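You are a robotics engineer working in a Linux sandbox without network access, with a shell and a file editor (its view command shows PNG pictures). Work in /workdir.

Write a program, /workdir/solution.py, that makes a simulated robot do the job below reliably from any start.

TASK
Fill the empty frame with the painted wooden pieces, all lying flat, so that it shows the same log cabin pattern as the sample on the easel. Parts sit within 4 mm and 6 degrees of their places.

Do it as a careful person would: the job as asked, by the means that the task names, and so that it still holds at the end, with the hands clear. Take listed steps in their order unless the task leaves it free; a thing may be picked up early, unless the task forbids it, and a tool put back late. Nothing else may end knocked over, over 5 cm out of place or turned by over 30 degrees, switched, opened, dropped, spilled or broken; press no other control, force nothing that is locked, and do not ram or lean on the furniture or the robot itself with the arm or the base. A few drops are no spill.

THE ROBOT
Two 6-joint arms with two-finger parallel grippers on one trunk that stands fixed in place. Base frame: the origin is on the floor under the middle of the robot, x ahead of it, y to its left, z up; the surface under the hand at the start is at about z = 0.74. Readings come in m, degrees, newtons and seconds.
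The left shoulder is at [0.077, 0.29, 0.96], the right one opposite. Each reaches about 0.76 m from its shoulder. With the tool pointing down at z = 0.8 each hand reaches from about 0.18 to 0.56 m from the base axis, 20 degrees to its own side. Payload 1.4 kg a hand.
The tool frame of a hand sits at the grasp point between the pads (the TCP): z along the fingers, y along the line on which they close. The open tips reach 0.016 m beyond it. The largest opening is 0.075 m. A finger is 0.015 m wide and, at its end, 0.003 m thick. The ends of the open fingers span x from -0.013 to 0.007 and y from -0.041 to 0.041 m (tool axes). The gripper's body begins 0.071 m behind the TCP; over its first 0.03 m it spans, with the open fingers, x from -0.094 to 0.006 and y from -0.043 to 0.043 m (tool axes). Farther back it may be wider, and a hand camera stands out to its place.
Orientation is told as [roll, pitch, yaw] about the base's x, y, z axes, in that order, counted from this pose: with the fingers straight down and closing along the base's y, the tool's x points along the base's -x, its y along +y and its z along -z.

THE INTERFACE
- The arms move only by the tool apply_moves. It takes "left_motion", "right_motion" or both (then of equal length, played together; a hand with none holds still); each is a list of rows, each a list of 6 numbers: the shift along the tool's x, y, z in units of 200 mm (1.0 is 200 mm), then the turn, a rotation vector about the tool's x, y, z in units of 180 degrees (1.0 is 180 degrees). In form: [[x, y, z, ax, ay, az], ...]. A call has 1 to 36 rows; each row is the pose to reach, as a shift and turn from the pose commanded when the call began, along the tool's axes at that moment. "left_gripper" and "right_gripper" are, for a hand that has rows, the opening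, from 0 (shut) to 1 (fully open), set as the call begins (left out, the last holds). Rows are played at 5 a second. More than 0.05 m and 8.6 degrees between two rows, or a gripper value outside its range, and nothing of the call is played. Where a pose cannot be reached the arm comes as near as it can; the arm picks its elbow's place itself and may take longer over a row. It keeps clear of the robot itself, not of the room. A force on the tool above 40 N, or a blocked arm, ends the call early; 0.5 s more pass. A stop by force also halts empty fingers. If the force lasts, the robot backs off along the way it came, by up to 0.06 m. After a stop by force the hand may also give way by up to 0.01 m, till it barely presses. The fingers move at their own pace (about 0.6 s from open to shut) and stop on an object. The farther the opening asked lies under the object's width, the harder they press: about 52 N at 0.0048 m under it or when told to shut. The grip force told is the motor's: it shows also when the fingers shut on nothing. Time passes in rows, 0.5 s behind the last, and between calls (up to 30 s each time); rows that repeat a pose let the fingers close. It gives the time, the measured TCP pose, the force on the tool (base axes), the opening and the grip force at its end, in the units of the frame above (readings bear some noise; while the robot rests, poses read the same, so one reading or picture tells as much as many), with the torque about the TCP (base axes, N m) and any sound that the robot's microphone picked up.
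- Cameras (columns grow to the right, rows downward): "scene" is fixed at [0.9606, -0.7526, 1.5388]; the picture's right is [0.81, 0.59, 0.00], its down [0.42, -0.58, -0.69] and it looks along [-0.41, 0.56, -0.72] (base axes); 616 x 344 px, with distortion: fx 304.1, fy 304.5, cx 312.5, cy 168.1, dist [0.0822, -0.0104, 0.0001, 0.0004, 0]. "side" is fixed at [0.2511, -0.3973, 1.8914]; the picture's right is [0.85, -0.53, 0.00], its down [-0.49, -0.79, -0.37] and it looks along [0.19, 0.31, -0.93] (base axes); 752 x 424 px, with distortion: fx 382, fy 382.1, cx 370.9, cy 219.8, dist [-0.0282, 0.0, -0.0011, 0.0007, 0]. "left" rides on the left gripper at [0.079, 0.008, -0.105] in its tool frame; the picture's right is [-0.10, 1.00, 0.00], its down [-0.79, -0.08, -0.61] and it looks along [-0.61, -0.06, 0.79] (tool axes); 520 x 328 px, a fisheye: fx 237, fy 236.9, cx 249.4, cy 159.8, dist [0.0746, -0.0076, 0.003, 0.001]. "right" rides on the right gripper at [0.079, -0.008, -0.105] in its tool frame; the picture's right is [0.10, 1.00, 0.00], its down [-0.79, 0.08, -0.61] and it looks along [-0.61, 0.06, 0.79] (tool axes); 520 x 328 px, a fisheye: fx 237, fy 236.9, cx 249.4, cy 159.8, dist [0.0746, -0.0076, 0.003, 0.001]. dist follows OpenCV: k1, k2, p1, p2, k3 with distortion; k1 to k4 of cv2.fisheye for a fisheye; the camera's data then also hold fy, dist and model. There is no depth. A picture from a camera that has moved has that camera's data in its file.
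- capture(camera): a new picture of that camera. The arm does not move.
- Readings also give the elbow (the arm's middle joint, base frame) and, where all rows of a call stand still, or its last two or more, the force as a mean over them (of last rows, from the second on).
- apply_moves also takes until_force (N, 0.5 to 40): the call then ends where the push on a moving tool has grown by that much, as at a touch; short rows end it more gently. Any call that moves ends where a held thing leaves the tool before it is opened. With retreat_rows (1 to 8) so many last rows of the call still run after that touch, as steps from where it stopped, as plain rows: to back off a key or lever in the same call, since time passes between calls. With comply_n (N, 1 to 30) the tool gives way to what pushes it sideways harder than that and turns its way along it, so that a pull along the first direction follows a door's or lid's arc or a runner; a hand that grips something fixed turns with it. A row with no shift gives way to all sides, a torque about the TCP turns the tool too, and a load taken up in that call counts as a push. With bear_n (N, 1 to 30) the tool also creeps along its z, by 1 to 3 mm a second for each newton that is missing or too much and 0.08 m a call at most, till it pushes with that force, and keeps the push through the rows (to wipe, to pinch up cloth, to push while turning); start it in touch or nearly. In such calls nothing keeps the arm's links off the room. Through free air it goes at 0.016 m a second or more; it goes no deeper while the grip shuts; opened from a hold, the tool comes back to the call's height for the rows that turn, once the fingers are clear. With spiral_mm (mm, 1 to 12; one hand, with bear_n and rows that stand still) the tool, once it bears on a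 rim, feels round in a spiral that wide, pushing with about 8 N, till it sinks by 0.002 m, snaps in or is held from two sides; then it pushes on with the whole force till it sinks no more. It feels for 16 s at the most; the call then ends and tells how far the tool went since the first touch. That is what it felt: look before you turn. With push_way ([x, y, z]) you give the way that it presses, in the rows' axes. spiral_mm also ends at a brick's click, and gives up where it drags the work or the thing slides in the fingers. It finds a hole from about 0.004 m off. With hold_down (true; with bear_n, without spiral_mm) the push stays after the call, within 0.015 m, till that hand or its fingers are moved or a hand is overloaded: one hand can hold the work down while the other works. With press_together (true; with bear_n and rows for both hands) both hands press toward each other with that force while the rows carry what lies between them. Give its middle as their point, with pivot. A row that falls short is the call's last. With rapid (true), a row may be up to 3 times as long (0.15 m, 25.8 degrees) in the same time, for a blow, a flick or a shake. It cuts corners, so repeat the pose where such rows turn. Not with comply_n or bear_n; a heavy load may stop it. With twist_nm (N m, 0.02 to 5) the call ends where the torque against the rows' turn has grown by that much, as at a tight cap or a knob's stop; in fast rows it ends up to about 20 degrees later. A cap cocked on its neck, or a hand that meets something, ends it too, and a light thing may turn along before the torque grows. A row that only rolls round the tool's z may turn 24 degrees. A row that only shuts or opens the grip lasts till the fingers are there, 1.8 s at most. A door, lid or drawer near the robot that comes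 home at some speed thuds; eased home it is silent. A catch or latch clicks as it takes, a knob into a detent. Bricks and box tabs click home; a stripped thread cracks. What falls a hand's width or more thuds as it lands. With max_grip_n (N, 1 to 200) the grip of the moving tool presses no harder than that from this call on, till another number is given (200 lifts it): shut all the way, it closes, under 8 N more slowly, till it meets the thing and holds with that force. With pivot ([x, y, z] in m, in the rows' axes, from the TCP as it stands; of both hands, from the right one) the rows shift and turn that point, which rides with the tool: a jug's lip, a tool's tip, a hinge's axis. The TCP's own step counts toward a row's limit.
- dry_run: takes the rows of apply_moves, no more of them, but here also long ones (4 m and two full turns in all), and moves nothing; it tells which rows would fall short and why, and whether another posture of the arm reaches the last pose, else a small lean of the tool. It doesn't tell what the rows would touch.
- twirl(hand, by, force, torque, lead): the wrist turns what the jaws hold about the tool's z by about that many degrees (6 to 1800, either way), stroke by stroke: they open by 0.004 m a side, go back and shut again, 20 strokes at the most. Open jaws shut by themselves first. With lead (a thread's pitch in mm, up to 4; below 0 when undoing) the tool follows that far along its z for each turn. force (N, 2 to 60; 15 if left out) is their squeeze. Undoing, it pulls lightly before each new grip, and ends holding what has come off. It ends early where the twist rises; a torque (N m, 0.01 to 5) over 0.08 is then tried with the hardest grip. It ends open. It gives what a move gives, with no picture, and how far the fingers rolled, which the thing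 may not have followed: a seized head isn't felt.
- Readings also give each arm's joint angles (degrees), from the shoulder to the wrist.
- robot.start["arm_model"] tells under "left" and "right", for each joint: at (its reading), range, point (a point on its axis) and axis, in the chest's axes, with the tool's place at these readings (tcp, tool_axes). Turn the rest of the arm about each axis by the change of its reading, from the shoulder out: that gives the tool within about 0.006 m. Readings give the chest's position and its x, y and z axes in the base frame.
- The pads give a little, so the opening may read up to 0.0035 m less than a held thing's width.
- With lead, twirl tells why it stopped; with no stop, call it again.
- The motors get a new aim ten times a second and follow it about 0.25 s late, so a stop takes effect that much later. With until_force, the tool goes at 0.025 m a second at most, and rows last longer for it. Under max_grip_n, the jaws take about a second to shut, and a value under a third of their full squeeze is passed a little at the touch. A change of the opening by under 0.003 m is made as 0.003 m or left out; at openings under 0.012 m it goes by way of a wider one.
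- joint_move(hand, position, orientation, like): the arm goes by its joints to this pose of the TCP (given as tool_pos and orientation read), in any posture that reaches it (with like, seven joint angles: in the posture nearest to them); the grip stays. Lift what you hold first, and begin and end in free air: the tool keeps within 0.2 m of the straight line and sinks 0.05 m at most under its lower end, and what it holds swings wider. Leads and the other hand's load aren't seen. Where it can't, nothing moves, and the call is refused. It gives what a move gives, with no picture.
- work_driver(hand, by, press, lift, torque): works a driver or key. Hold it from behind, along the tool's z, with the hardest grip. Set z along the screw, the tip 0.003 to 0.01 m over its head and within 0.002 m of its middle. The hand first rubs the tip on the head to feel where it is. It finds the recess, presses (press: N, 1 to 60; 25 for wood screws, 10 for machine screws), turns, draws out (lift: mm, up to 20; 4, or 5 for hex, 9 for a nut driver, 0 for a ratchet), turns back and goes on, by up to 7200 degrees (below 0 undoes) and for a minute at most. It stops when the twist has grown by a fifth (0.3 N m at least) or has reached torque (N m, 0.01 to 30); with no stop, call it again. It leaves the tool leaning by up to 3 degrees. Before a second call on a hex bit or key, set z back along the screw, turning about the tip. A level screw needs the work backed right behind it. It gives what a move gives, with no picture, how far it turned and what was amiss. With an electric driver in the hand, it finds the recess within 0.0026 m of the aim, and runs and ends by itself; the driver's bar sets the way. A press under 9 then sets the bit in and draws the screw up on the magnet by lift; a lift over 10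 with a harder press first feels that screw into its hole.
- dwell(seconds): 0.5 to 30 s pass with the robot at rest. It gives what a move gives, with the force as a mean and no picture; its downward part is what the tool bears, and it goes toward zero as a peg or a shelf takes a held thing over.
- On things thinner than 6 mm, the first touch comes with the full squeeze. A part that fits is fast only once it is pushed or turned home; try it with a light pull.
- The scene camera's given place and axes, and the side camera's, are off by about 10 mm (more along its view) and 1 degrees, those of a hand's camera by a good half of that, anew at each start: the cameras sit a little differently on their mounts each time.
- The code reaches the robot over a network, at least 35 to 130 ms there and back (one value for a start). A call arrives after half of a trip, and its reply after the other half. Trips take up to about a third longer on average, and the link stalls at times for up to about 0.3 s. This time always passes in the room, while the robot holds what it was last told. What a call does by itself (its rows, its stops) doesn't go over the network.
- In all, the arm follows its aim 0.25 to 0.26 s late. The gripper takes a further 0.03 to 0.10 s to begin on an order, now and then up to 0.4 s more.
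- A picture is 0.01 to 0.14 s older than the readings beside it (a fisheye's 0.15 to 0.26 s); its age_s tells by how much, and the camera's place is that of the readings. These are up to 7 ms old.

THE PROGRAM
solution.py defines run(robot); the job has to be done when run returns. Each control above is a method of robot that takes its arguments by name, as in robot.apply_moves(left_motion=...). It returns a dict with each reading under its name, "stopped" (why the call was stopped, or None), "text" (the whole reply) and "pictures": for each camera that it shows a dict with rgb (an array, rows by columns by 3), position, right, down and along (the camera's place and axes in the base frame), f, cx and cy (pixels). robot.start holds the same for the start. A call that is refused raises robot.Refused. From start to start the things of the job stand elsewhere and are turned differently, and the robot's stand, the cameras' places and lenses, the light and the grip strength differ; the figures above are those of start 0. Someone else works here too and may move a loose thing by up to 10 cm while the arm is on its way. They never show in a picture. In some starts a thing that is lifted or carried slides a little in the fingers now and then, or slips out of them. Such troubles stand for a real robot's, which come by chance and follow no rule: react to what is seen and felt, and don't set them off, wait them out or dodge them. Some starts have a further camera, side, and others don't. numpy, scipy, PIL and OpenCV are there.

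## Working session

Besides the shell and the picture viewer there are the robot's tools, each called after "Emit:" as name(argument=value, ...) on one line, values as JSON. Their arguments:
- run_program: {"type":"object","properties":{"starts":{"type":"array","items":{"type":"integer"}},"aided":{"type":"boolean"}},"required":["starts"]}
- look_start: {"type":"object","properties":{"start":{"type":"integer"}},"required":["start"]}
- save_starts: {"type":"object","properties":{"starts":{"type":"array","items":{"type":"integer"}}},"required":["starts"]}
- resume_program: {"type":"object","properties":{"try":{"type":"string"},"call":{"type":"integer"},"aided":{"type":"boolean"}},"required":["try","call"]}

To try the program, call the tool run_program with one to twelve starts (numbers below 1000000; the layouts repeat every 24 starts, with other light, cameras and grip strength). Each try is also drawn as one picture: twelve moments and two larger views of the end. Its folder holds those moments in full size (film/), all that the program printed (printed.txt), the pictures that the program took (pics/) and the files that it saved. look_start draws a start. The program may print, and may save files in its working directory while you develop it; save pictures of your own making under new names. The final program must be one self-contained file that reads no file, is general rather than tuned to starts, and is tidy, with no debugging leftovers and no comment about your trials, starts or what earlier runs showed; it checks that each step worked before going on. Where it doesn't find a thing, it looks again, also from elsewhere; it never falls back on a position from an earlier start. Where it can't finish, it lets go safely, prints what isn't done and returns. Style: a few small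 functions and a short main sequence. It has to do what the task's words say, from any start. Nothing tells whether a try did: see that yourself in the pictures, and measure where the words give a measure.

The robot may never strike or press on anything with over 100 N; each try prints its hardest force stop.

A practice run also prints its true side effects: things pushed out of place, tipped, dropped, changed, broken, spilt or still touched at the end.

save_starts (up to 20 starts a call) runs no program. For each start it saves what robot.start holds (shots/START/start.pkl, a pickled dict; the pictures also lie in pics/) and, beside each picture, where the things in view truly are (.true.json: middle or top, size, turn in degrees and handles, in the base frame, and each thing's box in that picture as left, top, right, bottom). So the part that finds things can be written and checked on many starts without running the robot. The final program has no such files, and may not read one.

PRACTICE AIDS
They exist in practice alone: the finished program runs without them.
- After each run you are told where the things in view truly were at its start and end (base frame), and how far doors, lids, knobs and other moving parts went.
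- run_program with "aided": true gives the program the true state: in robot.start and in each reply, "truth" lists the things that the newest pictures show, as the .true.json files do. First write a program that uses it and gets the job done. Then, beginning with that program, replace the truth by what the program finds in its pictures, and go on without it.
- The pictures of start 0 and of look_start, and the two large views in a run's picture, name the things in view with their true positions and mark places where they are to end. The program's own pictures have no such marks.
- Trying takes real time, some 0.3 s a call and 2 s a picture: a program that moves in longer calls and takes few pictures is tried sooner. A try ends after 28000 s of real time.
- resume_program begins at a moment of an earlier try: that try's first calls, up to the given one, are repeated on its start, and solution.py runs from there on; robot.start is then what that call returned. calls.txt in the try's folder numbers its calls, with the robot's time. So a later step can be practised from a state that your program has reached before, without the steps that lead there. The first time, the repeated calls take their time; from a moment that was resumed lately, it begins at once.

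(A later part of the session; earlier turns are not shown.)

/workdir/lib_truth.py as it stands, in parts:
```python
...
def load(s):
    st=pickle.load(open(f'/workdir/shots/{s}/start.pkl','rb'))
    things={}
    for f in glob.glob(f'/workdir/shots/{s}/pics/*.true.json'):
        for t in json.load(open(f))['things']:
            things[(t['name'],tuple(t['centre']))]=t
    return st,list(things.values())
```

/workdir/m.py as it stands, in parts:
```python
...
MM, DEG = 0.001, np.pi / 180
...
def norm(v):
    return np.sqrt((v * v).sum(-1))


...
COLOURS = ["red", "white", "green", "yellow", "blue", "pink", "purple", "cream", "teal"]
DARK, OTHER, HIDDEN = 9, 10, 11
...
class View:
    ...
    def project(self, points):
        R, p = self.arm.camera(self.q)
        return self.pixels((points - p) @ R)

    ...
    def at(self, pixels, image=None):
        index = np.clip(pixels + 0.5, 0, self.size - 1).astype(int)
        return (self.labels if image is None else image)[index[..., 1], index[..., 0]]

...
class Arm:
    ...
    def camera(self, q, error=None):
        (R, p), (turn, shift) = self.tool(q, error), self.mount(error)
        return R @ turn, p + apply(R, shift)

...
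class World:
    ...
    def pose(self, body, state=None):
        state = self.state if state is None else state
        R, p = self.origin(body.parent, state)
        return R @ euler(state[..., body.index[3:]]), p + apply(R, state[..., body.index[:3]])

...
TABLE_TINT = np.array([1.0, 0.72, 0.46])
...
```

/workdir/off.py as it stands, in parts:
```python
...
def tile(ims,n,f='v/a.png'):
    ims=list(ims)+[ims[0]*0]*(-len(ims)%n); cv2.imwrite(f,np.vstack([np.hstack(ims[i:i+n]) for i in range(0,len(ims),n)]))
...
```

```bash
cd /workdir; cat off.py t2.py; cat solution.py | head -80; ls runs; ls runs/013_start2 runs/013_start2/pics | head -60; cat lib_truth.py
```

```text
import pickle,glob,sys,time as _t
import numpy as np
from lib_truth import load
def src(parts):
    return ''.join(open(f).read() for f in sorted(glob.glob('/workdir/src/[%s]_*.py'%parts)))
open('/workdir/m.py','w').write(src('a-y'))
from m import *
import m
np.set_printoptions(precision=2,suppress=True,linewidth=200)
RUNS={0:'012',2:'013',6:'013',9:'013',13:'013',15:'013',20:'013',23:'013'}
class Rb: pass
def survey_views(s):
    rb=Rb(); rb.start=load(s)[0]; w=World(rb); V=[]; G=[]
    for tag,h,r,pic in pickle.load(open(f'runs/{RUNS[s]}_start{s}/log.pkl','rb')):
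        a=w.arms[h=='left']; a.read(r); (V if tag=='survey' else G).append(View(pic,a))
    return w,V,G
PAL=np.array([[0,0,255],[255,255,255],[0,170,0],[0,230,255],[255,60,0],[220,150,255],[160,0,120],[170,220,220],[160,160,0],[20,40,70],[90,130,170],[0,0,0]],np.uint8)
def overlay(w,v,sc=1.5):
    im=cv2.resize((255*(v.rgb[:,:,::-1]/255.)**0.7).astype(np.uint8),None,fx=sc,fy=sc,interpolation=cv2.INTER_CUBIC)
    for b in w.bodies:
        if b.known:
            rows=w.edges_in_sight(v,[b])
            if len(rows):
              for u in w.edge_pixels(v,w.state[None],rows,w.edges[rows,0])[0]: cv2.circle(im,tuple(int(x) for x in (u+0.5)*sc),1,(0,255,0) if b.seen else (0,0,255),-1)
    return im
def tile(ims,n,f='v/a.png'):
    ims=list(ims)+[ims[0]*0]*(-len(ims)%n); cv2.imwrite(f,np.vstack([np.hstack(ims[i:i+n]) for i in range(0,len(ims),n)]))
def compare(w,s,verbose=False):
    T=load(s%24)[1]; A=[];B=[];dy=[];miss=[]
    for t in T:
        n=t['name'].split()[0]; b=w.frame if n=='empty' else [p for p in w.pieces if COLOURS[p.colour]==n and abs(2*p.half[0]-t['size'][0])<.002][0]
        if not b.known: miss.append(f"{n}{t['size'][0]}"); continue
        R,p=w.pose(b); A.append(p[:2]); B.append(t['centre'][:2]); dy.append(wrap(angles_of(R)[2]-t['yaw']*DEG,np.pi/2 if n in('empty','red') else np.pi))
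    A,B=np.array(A),np.array(B); a=np.median(dy); 
    for _ in range(3):
        E=(A-A.mean(0))@rot(2,a)[:2,:2]-(B-B.mean(0)); E-=np.median(E,0); C=B-B.mean(0); g=norm(E)<0.02; a+=(C[g,0]*E[g,1]-C[g,1]*E[g,0]).sum()/(C[g]**2).sum()
    print(s,'missing',miss,[str(p) for p in w.pieces if not p.known and p.colour==8],'shift',np.median(A-B,0)/MM,'rot %.2f'%(a/DEG),'err med %.1f max %.1f frame %.1f'%(np.median(norm(E))/MM,norm(E).max()/MM,norm(E[0])/MM),'yaw rms %.2f'%(np.std(dy)/DEG),'scale %.4f'%((C*E).sum()/(C**2).sum()),'sample',w.sample[:3],(w.sample[3:]/DEG).round())
def pin(w,s,doubt):
    for b in w.bodies: b.known=False
    for t in load(s%24)[1]:
        n=t['name'].split()[0]; b=w.frame if n=='empty' else [p for p in w.pieces if COLOURS[p.colour]==n and abs(2*p.half[0]-t['size'][0])<.002][0]
        w.put(b,rot(2,t['yaw']*DEG),np.array(t['centre']),doubt)
from off import *
ims=[];S={}
for s in RUNS:
    w,V,G=survey_views(s); t=time.time(); make_map(w,V); compare(w,s)
    for arm in w.arms: e=arm.error; print('    ',arm.side,e[:6]/DEG,e[12:15]/MM,e[15:18]/DEG,e[18:21]/MM,e[21:]/DEG)
    S[s]=(w,V,G)
    sh=paint_map(V,TABLE+.8*STRIP); im=(sh@PAL[:11]).astype(np.uint8); im[abs(w.table-0.003)<0.002]=[0,255,0]; ims.append(im[::-1,::-1][20:340])
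print(time.time()-t); tile(ims,3); pickle.dump(S,open('S.pkl','wb'))
import numpy as np
from scipy.spatial.transform import Rotation as Rot
DOWN=np.diag([-1.,1,-1])
BASE={'left':np.array([0.06,0.3,0.96]),'right':np.array([0.06,-0.3,0.96])}
SIGN={'left':np.array([-1,1,1,1,-1,-1.]),'right':np.ones(6)}
UPPER,FORE,BEND,WRIST,HAND,OFFSET,SH=0.264,0.2522,0.24016,0.0744,0.1659,0.044,0.02
def rot(axis,a):
    a=np.asarray(a,float); c,s=np.cos(a),np.sin(a); R=np.zeros(a.shape+(3,3)); i,j=(axis+1)%3,(axis+2)%3
    R[...,axis,axis]=1; R[...,i,i]=c; R[...,j,j]=c; R[...,i,j]=-s; R[...,j,i]=s
    return R
def canon(hand,deg):
    q=np.radians(np.delete(np.array(deg,float),2)); q[4]-=np.pi/2
    return q*SIGN[hand]
def fk(hand,q,P=None):
    U,F,B,W,H,O,S=P if P is not None else (UPPER,FORE,BEND,WRIST,HAND,OFFSET,SH)
    q=np.asarray(q); R1=rot(2,q[...,0]); a=q[...,1]; b=a+q[...,2]; c=b+q[...,3]
    r=S+U*np.sin(a)+F*np.sin(b-B)+W*np.sin(c); z=U*np.cos(a)+F*np.cos(b-B)+W*np.cos(c)
    A=BASE[hand]+np.stack([r*np.cos(q[...,0]),r*np.sin(q[...,0]),z],-1)
    R=R1@rot(1,c)@rot(0,q[...,4])@rot(2,q[...,5])
    return R,A+R@np.array([O,0,H])
def read_pose(r,hand):
    return Rot.from_euler('xyz',r[hand+'_orientation'],degrees=True).as_matrix()@DOWN,np.array(r[hand+'_tool_pos'])
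LO=np.radians([-148,-88,2,-88,-88,-118]); HI=np.radians([148,118,175,88,88,118])
def ik(hand,R,p):
    A=p-R@np.array([OFFSET,0,HAND])-BASE[hand]
    q0=np.arctan2(A[...,1],A[...,0]); M=rot(2,-q0)@R
    c=np.arctan2(M[...,0,2],M[...,2,2])%(2*np.pi)
    r=np.hypot(A[...,0],A[...,1])-SH-WRIST*np.sin(c); z=A[...,2]-WRIST*np.cos(c)
    k=(r*r+z*z-UPPER**2-FORE**2)/(2*UPPER*FORE)
    e=np.arccos(np.clip(k,-1,1))
    a=np.arctan2(r,z)-np.arctan2(FORE*np.sin(e),UPPER+FORE*np.cos(e))
    q=np.stack([q0,a,e+BEND,c-a-e-BEND,-np.arcsin(np.clip(M[...,1,2],-1,1)),np.arctan2(M[...,1,0],M[...,1,1])],-1)
    return q,np.hypot(r,z)
def orient(R): return Rot.from_matrix(R@DOWN).as_euler('xyz',degrees=True).tolist()
def chain(hand,q):
    R1=rot(2,q[0]); ax=R1[:,1]; rad=R1[:,0]; z=np.array([0,0,1.]); a=q[1]; b=a+q[2]; c=b+q[3]; d=lambda x:rad*np.sin(x)+z*np.cos(x)
    S=BASE[hand]+SH*rad; E=S+UPPER*d(a); W=E+FORE*d(b-BEND); A=W+WRIST*d(c); R,p=fk(hand,q)
    return np.array([BASE[hand],S,E,W,A,A]),np.array([z,ax,ax,ax,R1@rot(1,c)[:,0],R[:,2]]),R,p
def jac(h,q):
    P,X,R,p=chain(h,q); return np.r_[np.cross(X,p-P).T,X.T]
def qread(r,h):
    q=canon(h,r[h+'_joint angles']); R,p=read_pose(r,h); R0,p0=fk(h,q); P,X,_,_=chain(h,q); J=jac(h,q)
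    Je=np.cross(X,P[2]-P).T*[1,1,0,0,0,0]
    A=np.r_[J[:3]/1e-4,J[3:]/6e-4,Je/1.5e-4,np.eye(6)/6e-4]; b=np.r_[(p-p0)/1e-4,Rot.from_matrix(R@R0.T).as_rotvec()/6e-4,(r[h+'_elbow']-P[2])/1.5e-4,np.zeros(6)]
    return q+np.linalg.lstsq(A,b,rcond=None)[0]
import time,pickle
SURVEY=[(-55,.25,.96,-10,0,0),(-35,.4,.92,0,15,-40),(15,.35,1.0,10,0,-100),(25,.4,.96,10,0,-75),(0,.35,.96,20,-20,-20),(-10,.25,.94,-10,0,0),(45,.33,.93,0,0,0),(20,.35,.96,20,20,20),(-5,.3,1.0,10,-15,40),(-5,.4,1.0,30,0,75),(-35,.35,1.0,10,0,100)]
def pose(h,s):
    az,r,z,tilt,lean,turn=s; m=1 if h=='right' else -1; az,tilt,lean,turn=np.radians([az*m,tilt,lean*m,turn*m])
    return rot(2,az)@rot(1,-tilt)@rot(0,lean)@rot(2,turn)@DOWN,np.array([BASE[h][0]+r*np.cos(az),BASE[h][1]+r*np.sin(az),z])
def run(robot):
    log=[]
    def jm(h,s):
        R,p=pose(h,s); return robot.joint_move(hand=h,position=p.tolist(),orientation=orient(R))
    def snap(h,r,tag):
        time.sleep(0.3); pic=robot.capture(camera=h)['pictures'][h]; log.append((tag,h,{k:v for k,v in r.items() if k not in('pictures','text')},pic))
    PARK=(-60,.28,.98,0,0,0)
    try:
        for h in BASE: jm(h,PARK)
        for h in BASE:
            for s in SURVEY: snap(h,jm(h,s),'survey')
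            snap(h,jm(h,(10,.36,.84,-10,0,0)),'grip')
            for g in (0.7,0.45,0.24,0.0,1.0):
                snap(h,robot.apply_moves(**{h+'_motion':[[0]*6]*4,h+'_gripper':g}),'grip')
            jm(h,PARK)
    finally: pickle.dump(log,open('log.pkl','wb'))
003_start3
004_start0
005_start0
005_start24
005_start48
006_start0
006_start24
007_start3
008_start3
009_start4
010_start4
010_start5
011_start0
011_start13
011_start15
011_start18
011_start2
011_start20
011_start23
011_start6
011_start9
012_start0
013_start13
013_start15
013_start2
013_start20
013_start23
013_start6
013_start9
runs/013_start2:
calls.txt
film
film.png
log.pkl
pics
printed.txt
solution.py

runs/013_start2/pics:
000_left.json
000_left.png
000_right.json
000_right.png
000_scene.json
000_scene.png
000_side.json
000_side.png
004_left.json
004_left.png
007_left.json
007_left.png
009_left.json
009_left.png
011_left.json
011_left.png
013_left.json
013_left.png
016_left.json
016_left.png
018_left.json
018_left.png
020_left.json
020_left.png
022_left.json
022_left.png
025_left.json
025_left.png
027_left.json
027_left.png
029_left.json
029_left.png
032_left.json
032_left.png
034_left.json
034_left.png
036_left.json
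036_left.png
039_left.json
039_left.png
041_left.json
041_left.png
044_right.json
044_right.png
047_right.json
047_right.png
049_right.json
049_right.png
051_right.json
051_right.png
import json,pickle,glob,numpy as np
def load(s):
    st=pickle.load(open(f'/workdir/shots/{s}/start.pkl','rb'))
    things={}
    for f in glob.glob(f'/workdir/shots/{s}/pics/*.true.json'):
        for t in json.load(open(f))['things']:
            things[(t['name'],tuple(t['centre']))]=t
    return st,list(things.values())
```

View /workdir/start0/pics/000_side.png

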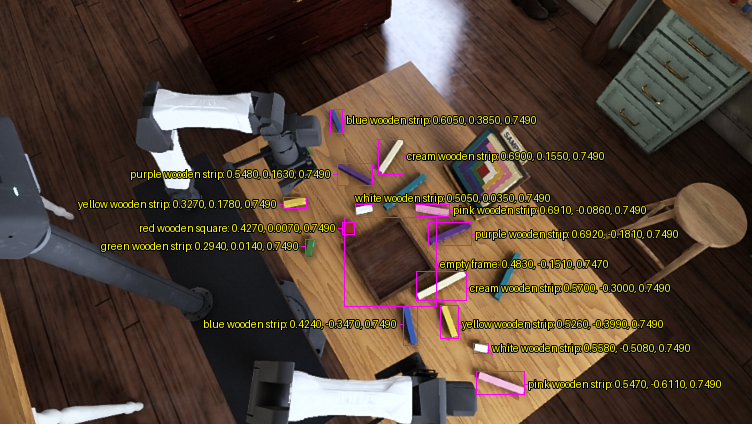

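View /workdir/start0/pics/000_scene.png

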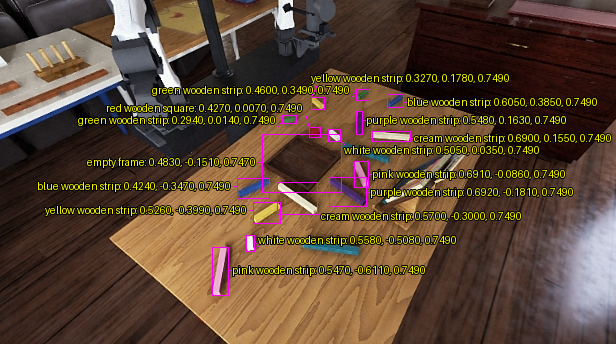

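```bash
cd /workdir; cat > q1.py <<'E'
from off import *
L=pickle.load(open('layouts.pkl','rb')); print(type(L),L[0][:2] if not isinstance(L,dict) else L[0][:2])
rows=[]
for s in range(24):
    for t in L[s][1:]:
        c=np.array(t['centre'][:2]); l=t['size'][0]; u=np.array([np.cos(t['yaw']*DEG),np.sin(t['yaw']*DEG)])
        best=None
        for b in ([.06,.3],[.06,-.3]):
            for k in (-1,1):
                p=c+k*u*(l/2-.01)-b; r=norm(p); ang=np.degrees(np.arccos(np.clip(-k*u@p/r,-1,1)))
                ph=np.radians(np.arange(0,31,5))[:,None]; 
                m=(0.523+(0.24*np.sin(30*DEG)-0.044*np.cos(30*DEG))*abs(np.cos(ang*DEG)))-r
                if best is None or m>best[0]: best=(m,r,ang)
        if best[0]<-0.04: rows.append((best[1],s,t['name'].split()[0],l,best[2],c))
for r in sorted(rows,key=lambda r:-r[0])[:24]: print('%.3f'%r[0],r[1:4],'%.0f'%r[4],r[5])
print(len(rows))
E
python q1.py
```

```text
<class 'dict'> [{'name': 'empty', 'L': 0.206, 'W': 0.206, 'xy': array([ 0.48, -0.15]), 'yaw': np.float64(3.12413936106985)}, {'name': 'red', 'L': 0.036, 'W': 0.036, 'xy': array([0.43, 0.01]), 'yaw': np.float64(-2.2165681500327987)}]Traceback (most recent call last):
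  File "/workdir/q1.py", line 6, in <module>
    c=np.array(t['centre'][:2]); l=t['size'][0]; u=np.array([np.cos(t['yaw']*DEG),np.sin(t['yaw']*DEG)])
               ~^^^^^^^^^^
KeyError: 'centre'
```

```bash
cd /workdir; cat > q2.py <<'E'
from off import *
S=pickle.load(open('S.pkl','rb'))
for s in (9,20,13,15,0):
    w,V,G=S[s]
    for arm in w.arms:
        out={}
        for v in V:
            if v.arm is not arm: continue
            for b in w.pieces:
                if b.known:
                    R,p=w.pose(b); pts=p+(np.linspace(-.5,.5,3)[:,None]*X*b.half+Z*b.half)@R.T
                    if norm(p-arm.camera(v.q)[1])>0.5: continue
                    px=v.project(pts); ok=v.at(px)!=HIDDEN
                    out.setdefault(b.colour,[]).extend(v.at(px[ok],v.rgb))
        print(s,arm.side,'tbl',(TABLE_TINT/arm.balance).round(),' '.join(f"{COLOURS[c][:3]}{np.median(x,0).astype(int).tolist()}" for c,x in sorted(out.items()) if len(x) and c in(1,3,5,7)))
w,V,G=S[9]; tile([v.rgb[:,:,::-1] for v in V if v.arm.side=='right'][:9],3)
E
python q2.py
```

```text
9 right tbl [219. 155.  94.] whi[255, 255, 254] yel[254, 252, 116]
9 left tbl [162. 115.  70.] whi[238, 239, 242] yel[233, 206, 88]
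20 right tbl [212. 154.  99.] whi[254, 254, 254] yel[255, 254, 124] cre[254, 254, 229]
20 left tbl [161. 116.  74.] whi[254, 254, 255] yel[239, 208, 90] cre[248, 241, 214]
13 right tbl [174. 133.  85.] whi[242, 249, 249] yel[227, 212, 97] pin[228, 177, 212] cre[191, 191, 164]
13 left tbl [144. 101.  63.] whi[225, 222, 220] yel[210, 182, 76] cre[48, 26, 12]
15 right tbl [136.  94.  61.] whi[220, 219, 225] yel[208, 179, 76] pin[228, 164, 204] cre[229, 220, 199]
15 left tbl [133.  96.  65.] yel[204, 178, 77]
0 right tbl [168. 122.  77.] whi[226, 226, 230] yel[216, 196, 88] pin[205, 138, 178] cre[220, 214, 195]
0 left tbl [157. 110.  69.] whi[242, 242, 243] yel[219, 192, 79] cre[229, 220, 192]
```

```bash
cd /workdir; sed -i "s/c=np.array(t\['centre'\]\[:2\]); l=t\['size'\]\[0\]; u=np.array(\[np.cos(t\['yaw'\]\*DEG),np.sin(t\['yaw'\]\*DEG)\])/c=t['xy']; l=t['L']; u=np.array([np.cos(t['yaw']),np.sin(t['yaw'])])/; s/print(type(L).*//" q1.py; python q1.py
```

```text
0.714 (15, 'green', 0.072) 52 [ 0.76 -0.1 ]
0.703 (9, 'blue', 0.108) 99 [ 0.76 -0.24]
0.699 (6, 'cream', 0.144) 101 [0.75 0.24]
0.699 (15, 'blue', 0.09) 37 [ 0.74 -0.04]
0.691 (7, 'blue', 0.09) 63 [0.77 0.25]
0.689 (23, 'white', 0.054) 8 [0.74 0.11]
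0.684 (18, 'white', 0.036) 61 [ 0.75 -0.29]
0.664 (8, 'purple', 0.126) 53 [0.75 0.23]
0.663 (16, 'white', 0.036) 33 [ 0.73 -0.32]
0.662 (13, 'purple', 0.126) 70 [0.72 0.12]
0.662 (6, 'yellow', 0.09) 78 [ 0.73 -0.34]
0.662 (15, 'cream', 0.144) 44 [ 0.76 -0.22]
0.658 (2, 'red', 0.036) 65 [0.71 0.44]
0.657 (6, 'purple', 0.144) 2 [ 0.77 -0.44]
0.657 (15, 'green', 0.054) 73 [ 0.72 -0.37]
0.655 (11, 'red', 0.036) 82 [0.72 0.3 ]
0.654 (5, 'green', 0.072) 16 [0.73 0.38]
0.654 (18, 'red', 0.036) 94 [0.68 0.11]
0.651 (9, 'teal', 0.18) 70 [0.74 0.34]
0.649 (8, 'blue', 0.108) 15 [ 0.74 -0.18]
0.648 (19, 'cream', 0.144) 48 [0.73 0.13]
0.647 (0, 'pink', 0.108) 65 [ 0.69 -0.09]
0.646 (11, 'white', 0.054) 80 [0.68 0.49]
0.646 (7, 'white', 0.036) 18 [ 0.71 -0.35]
36
```

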